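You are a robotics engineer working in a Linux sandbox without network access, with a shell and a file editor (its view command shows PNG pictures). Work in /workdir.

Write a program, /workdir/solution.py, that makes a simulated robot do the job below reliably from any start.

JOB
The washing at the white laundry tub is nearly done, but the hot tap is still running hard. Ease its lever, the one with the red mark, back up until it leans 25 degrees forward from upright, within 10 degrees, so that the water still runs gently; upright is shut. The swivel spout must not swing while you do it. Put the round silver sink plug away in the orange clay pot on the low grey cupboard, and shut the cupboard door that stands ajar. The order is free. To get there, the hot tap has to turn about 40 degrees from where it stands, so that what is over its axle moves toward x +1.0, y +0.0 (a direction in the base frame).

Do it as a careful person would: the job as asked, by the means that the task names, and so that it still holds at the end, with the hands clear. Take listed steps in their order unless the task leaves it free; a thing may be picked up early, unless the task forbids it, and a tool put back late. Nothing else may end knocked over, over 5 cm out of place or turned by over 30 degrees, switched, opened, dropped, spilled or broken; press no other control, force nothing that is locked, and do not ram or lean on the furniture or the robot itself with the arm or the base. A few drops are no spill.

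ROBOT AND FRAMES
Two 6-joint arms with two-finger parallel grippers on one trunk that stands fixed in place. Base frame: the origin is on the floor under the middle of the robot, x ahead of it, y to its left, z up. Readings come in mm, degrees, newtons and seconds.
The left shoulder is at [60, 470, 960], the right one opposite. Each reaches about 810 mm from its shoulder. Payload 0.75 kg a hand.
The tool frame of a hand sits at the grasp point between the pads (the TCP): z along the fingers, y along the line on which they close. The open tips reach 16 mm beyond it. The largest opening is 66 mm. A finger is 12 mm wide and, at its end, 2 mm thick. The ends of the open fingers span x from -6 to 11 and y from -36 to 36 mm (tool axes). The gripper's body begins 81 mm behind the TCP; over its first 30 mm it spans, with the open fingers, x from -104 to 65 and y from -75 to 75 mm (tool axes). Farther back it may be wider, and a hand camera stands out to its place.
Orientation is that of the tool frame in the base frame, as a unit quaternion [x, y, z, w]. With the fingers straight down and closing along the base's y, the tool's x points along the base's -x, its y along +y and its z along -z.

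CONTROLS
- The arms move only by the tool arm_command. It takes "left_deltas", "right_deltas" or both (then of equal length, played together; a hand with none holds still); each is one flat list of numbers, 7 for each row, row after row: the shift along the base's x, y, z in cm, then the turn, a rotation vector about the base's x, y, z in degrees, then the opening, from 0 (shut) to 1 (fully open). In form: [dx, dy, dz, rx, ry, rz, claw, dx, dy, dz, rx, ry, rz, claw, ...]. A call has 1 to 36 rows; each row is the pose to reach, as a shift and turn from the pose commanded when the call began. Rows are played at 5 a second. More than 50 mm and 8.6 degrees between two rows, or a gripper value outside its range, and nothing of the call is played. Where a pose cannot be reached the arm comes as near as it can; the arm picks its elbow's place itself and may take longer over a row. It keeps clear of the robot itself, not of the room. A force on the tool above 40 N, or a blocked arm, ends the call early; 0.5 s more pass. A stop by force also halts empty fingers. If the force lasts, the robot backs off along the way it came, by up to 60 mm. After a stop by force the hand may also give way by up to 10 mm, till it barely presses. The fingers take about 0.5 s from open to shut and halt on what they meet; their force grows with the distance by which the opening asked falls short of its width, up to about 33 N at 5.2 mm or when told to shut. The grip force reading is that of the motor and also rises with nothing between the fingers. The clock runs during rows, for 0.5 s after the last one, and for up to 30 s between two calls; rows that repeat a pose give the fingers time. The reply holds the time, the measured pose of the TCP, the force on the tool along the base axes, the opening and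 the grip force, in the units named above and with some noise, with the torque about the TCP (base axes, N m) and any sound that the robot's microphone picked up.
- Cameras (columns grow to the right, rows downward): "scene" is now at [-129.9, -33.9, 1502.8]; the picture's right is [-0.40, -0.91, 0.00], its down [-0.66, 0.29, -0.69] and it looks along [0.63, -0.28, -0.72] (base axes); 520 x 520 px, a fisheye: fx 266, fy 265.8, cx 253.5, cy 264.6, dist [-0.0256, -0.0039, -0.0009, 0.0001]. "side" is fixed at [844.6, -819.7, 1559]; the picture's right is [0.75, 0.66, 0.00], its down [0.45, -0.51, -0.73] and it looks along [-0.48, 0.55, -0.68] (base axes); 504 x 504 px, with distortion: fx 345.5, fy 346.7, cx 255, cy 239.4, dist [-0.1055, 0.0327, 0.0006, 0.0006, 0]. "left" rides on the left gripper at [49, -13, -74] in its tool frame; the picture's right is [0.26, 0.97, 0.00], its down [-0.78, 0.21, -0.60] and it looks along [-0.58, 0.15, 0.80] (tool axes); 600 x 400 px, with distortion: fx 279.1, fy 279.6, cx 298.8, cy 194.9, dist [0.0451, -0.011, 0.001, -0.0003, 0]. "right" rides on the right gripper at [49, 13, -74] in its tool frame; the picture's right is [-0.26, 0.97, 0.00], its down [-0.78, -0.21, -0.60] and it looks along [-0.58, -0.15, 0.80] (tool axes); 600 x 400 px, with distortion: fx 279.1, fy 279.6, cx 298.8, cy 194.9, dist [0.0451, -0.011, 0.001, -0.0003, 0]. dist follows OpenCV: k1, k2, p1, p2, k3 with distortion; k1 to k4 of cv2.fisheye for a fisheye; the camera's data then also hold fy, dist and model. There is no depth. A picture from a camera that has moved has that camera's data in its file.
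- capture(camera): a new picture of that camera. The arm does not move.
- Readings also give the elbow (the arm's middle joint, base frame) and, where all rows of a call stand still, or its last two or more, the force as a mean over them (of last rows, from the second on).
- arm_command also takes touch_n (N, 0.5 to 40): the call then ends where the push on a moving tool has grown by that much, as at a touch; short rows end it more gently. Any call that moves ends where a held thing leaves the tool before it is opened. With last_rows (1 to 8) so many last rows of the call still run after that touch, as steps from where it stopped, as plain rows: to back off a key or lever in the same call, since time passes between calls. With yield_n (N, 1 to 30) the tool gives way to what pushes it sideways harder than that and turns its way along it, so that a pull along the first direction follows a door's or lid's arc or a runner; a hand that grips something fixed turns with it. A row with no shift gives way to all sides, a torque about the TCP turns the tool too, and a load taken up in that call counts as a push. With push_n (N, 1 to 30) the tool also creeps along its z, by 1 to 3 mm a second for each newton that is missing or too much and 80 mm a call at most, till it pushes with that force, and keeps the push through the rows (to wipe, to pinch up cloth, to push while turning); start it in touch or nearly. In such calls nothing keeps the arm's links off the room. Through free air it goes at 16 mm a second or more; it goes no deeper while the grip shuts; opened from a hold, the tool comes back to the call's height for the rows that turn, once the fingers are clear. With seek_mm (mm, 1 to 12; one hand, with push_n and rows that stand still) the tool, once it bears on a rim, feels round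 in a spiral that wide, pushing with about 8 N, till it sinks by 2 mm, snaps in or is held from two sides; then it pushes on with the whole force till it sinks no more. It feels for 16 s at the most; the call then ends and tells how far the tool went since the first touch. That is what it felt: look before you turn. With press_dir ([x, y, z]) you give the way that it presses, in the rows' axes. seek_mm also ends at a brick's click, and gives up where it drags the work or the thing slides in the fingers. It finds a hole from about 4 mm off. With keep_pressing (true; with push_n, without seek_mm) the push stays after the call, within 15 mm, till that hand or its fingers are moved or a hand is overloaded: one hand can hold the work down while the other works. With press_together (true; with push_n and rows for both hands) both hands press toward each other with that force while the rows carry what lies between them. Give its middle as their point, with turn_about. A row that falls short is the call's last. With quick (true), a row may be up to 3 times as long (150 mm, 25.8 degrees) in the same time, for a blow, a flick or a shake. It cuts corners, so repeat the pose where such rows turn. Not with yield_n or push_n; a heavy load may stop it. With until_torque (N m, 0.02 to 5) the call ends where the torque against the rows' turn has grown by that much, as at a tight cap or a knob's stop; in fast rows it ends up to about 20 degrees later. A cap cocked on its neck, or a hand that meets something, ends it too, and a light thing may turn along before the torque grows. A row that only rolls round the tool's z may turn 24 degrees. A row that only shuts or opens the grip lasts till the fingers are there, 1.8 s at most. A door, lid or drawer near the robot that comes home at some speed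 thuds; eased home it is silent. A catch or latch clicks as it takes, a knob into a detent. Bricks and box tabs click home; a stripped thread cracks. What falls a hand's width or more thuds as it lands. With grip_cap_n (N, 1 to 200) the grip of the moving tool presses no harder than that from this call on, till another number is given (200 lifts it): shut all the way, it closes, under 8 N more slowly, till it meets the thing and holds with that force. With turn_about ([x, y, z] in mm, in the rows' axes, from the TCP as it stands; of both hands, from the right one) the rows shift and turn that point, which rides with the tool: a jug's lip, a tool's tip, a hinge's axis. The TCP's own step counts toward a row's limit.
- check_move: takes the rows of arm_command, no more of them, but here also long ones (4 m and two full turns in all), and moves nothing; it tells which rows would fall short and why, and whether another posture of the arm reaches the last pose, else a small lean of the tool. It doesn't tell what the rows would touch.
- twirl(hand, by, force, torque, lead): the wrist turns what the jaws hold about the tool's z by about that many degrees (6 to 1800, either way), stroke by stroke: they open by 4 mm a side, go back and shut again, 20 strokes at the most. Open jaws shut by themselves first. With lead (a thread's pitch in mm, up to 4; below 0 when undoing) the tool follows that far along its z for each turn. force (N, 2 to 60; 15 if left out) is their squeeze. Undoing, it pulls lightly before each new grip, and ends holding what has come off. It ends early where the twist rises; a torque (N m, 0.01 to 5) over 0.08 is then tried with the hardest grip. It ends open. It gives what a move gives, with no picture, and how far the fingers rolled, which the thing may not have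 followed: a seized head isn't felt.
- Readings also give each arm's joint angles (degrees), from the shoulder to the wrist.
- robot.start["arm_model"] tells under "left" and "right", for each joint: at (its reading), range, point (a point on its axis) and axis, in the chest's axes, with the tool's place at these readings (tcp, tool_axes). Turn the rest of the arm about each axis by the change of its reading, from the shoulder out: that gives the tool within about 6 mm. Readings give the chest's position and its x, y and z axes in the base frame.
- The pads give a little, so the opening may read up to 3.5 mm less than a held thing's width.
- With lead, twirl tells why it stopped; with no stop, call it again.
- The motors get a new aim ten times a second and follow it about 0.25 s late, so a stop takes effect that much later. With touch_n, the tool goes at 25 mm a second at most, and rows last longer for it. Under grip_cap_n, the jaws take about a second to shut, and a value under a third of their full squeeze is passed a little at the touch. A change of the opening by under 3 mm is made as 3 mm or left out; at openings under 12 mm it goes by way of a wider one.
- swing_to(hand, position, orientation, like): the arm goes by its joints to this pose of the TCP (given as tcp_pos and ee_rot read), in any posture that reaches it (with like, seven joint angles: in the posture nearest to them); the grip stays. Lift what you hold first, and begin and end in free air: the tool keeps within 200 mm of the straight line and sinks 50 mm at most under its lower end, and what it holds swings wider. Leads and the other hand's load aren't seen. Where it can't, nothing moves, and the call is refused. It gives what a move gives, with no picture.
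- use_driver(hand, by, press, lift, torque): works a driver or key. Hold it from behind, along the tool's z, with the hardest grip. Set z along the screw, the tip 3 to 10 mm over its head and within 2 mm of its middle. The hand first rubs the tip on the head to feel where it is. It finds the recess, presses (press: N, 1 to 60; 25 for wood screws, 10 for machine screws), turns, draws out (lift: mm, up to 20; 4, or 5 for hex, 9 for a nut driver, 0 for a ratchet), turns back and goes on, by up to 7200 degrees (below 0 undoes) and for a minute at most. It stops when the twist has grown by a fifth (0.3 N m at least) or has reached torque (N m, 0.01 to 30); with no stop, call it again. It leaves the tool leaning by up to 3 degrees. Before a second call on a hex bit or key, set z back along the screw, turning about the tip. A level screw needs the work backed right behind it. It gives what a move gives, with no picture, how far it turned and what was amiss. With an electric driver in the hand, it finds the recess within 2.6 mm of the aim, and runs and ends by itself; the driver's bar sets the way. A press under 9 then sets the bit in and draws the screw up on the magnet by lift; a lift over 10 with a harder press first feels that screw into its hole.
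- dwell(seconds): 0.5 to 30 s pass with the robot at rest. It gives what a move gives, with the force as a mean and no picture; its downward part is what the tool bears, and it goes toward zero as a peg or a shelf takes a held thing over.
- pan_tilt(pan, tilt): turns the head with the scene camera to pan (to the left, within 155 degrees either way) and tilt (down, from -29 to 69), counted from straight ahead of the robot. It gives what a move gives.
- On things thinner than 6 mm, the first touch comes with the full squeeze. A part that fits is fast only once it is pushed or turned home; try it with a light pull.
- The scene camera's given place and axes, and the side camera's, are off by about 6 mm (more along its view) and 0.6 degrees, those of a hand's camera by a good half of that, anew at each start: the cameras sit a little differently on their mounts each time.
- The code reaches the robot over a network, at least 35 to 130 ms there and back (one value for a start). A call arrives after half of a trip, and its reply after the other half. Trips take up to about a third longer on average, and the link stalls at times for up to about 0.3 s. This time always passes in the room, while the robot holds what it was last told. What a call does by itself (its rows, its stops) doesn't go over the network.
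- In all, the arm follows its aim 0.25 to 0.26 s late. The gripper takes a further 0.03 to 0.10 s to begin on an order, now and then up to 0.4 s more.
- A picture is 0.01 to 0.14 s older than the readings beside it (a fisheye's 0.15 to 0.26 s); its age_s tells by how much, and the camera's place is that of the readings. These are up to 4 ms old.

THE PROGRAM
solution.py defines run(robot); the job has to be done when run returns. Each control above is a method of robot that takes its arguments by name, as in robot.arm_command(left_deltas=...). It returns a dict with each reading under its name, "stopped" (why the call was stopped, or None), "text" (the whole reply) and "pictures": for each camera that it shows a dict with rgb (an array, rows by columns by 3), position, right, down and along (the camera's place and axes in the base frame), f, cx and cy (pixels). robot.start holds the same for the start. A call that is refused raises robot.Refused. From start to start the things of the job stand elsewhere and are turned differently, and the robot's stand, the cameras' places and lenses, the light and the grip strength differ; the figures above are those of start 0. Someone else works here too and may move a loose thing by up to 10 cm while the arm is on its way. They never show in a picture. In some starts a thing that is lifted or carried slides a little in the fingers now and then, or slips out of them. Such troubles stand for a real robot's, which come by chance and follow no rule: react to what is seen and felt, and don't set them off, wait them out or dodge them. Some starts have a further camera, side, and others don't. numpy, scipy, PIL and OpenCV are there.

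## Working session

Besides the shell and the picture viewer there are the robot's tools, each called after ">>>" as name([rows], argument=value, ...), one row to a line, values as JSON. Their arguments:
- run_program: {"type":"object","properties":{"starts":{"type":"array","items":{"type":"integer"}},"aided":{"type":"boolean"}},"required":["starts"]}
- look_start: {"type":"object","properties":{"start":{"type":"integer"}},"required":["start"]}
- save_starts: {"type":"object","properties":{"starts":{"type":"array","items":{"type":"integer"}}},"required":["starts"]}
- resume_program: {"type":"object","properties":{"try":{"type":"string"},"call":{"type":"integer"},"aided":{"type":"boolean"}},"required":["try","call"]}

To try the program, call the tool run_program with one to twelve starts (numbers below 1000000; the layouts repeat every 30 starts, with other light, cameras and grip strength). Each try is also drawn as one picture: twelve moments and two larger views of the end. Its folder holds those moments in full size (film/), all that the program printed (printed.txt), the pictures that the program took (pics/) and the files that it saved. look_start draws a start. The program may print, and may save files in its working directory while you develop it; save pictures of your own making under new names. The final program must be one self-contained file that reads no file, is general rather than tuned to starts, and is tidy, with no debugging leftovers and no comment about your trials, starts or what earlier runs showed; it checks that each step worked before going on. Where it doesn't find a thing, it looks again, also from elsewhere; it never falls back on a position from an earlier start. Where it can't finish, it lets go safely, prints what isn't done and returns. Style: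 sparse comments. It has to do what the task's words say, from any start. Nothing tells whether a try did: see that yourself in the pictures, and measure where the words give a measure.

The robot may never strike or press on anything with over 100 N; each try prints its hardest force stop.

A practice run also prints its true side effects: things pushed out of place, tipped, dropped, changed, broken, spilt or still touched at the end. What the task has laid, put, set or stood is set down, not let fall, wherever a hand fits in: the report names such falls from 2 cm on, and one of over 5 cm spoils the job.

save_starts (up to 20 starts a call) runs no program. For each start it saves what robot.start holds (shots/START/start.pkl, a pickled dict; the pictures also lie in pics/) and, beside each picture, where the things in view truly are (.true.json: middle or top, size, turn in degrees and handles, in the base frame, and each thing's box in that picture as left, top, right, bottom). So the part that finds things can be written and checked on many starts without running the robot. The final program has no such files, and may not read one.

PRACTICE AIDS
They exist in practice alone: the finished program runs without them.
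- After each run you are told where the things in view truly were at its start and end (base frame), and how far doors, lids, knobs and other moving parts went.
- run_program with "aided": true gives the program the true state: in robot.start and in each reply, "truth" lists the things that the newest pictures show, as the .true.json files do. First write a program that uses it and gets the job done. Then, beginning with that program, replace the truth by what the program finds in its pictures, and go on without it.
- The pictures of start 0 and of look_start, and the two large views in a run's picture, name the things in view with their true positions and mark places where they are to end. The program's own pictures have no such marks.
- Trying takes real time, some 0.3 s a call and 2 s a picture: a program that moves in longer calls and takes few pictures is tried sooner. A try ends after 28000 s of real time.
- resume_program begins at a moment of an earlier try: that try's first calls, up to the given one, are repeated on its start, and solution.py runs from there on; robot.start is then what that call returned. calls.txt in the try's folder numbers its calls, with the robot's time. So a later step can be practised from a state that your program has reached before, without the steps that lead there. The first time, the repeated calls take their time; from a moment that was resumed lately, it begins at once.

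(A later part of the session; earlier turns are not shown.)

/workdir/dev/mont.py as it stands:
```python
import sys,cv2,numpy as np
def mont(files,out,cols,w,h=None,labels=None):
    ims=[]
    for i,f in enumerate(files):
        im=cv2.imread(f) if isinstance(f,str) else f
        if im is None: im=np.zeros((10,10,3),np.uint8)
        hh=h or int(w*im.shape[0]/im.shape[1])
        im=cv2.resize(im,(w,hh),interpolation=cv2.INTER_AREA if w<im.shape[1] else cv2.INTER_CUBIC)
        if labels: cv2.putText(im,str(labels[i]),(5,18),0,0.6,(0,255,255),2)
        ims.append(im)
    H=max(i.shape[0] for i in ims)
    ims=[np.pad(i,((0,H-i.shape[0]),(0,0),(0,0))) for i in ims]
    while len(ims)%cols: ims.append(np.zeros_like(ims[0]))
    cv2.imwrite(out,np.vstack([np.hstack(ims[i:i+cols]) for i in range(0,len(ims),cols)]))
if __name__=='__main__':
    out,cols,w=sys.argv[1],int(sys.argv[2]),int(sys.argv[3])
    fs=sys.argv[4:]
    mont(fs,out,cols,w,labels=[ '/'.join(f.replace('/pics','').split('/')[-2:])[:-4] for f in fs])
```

```bash
cd /workdir/runs; for d in 031_*; do echo "$d printed=$(wc -c < $d/printed.txt) leftpics=$(ls $d/pics/*_left.png | wc -l) rightpics=$(ls $d/pics/*_right.png | wc -l)"; done; cat 031_*/printed.txt; cmp /workdir/solution.py 031_start1187/solution.py && echo same; cd /workdir/dev; python3 mont.py m1.png 6 300 $(ls ../runs/031_start1122/pics/*_left.png | tail -n +3) $(ls ../runs/031_start1155/pics/*_left.png | tail -n +3)
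```

```text
031_start1026 printed=0 leftpics=16 rightpics=7
031_start1058 printed=0 leftpics=15 rightpics=7
031_start1090 printed=0 leftpics=16 rightpics=7
031_start1122 printed=0 leftpics=19 rightpics=7
031_start1155 printed=0 leftpics=15 rightpics=10
031_start1187 printed=0 leftpics=15 rightpics=7
031_start901 printed=0 leftpics=18 rightpics=7
031_start932 printed=0 leftpics=15 rightpics=7
031_start964 printed=0 leftpics=16 rightpics=7
031_start995 printed=0 leftpics=16 rightpics=7
same
```

View /workdir/dev/m1.png

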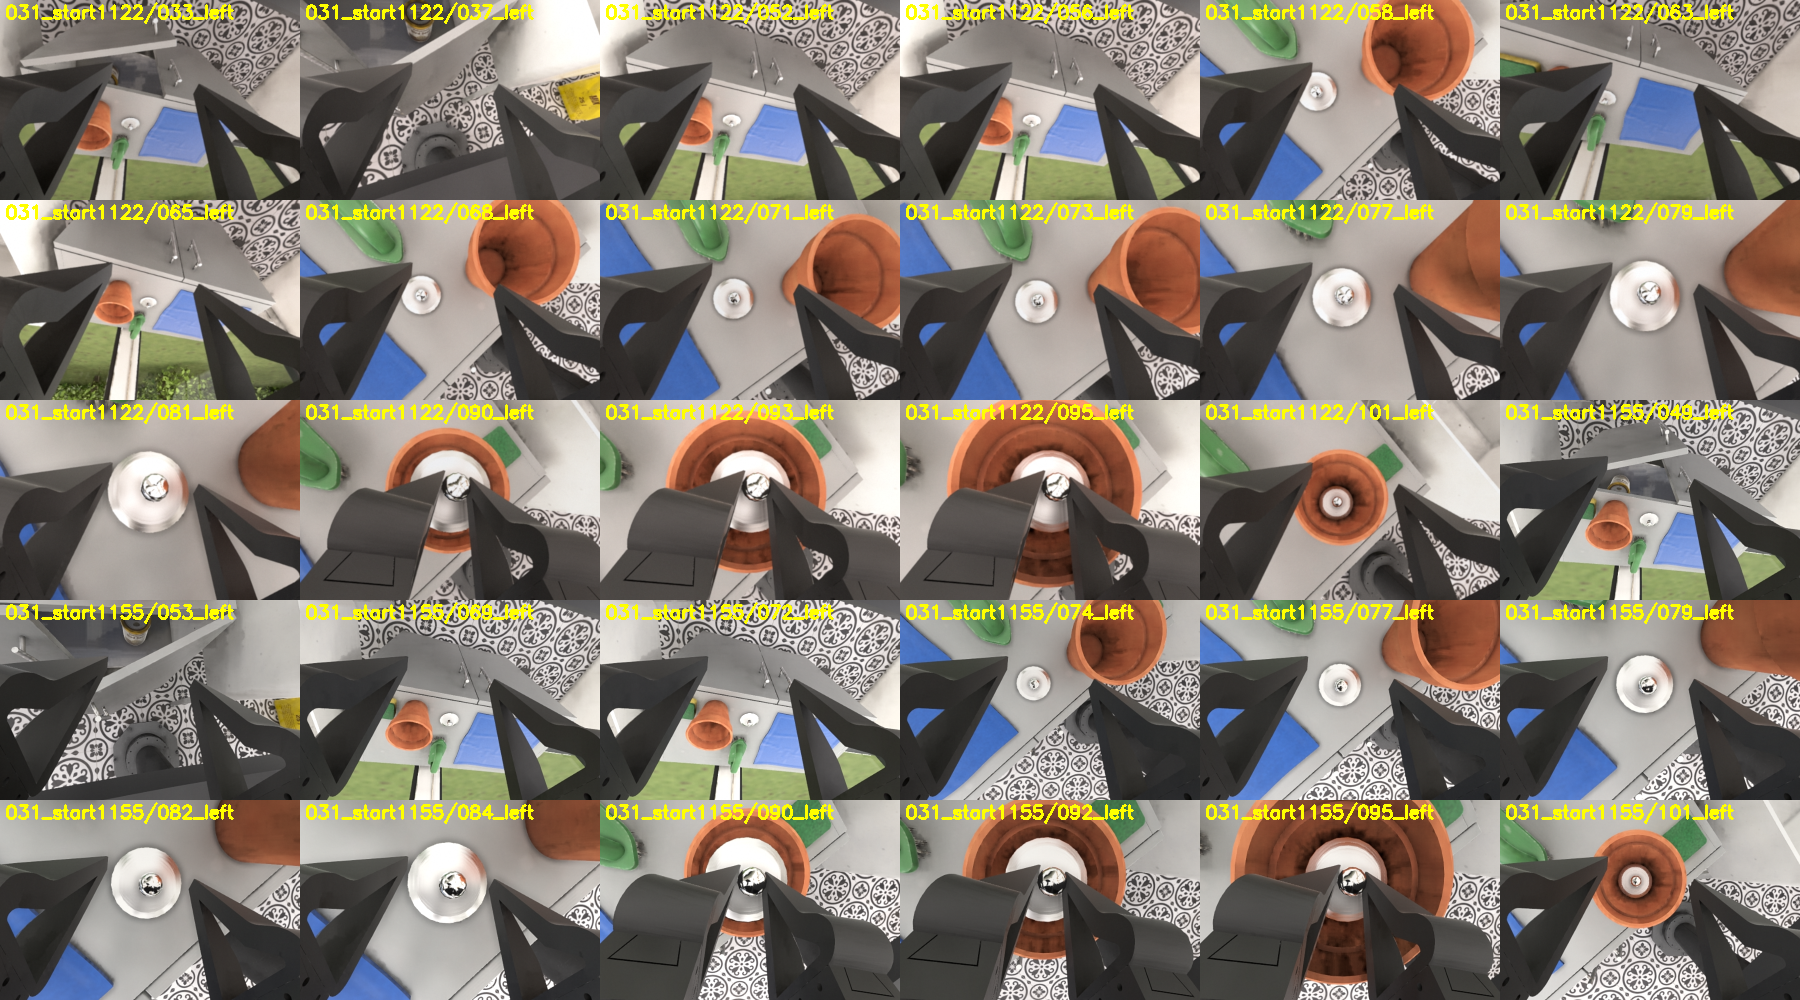

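View /workdir/runs/031_start1187/film.png

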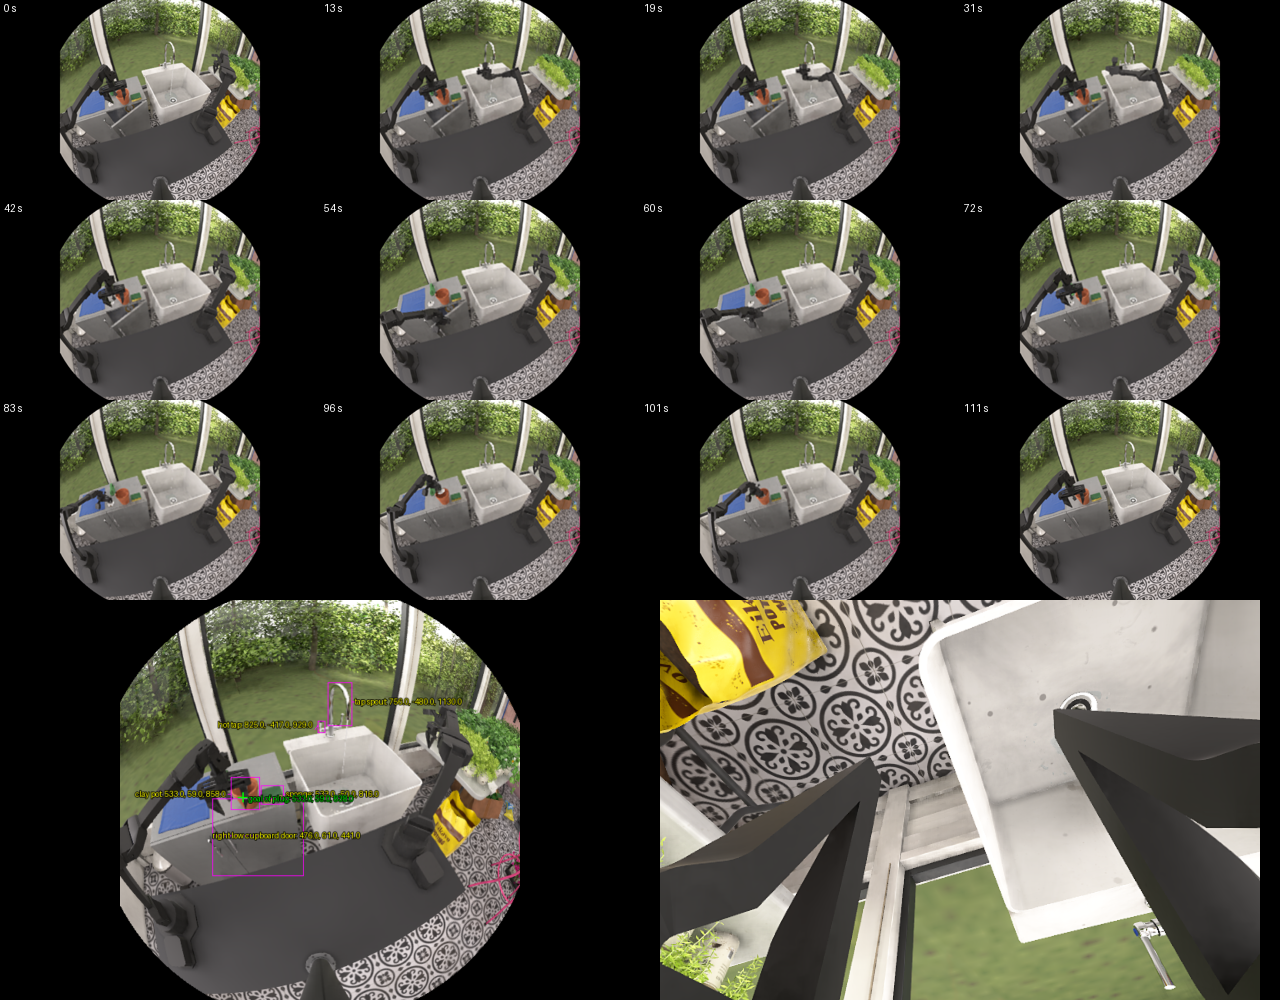

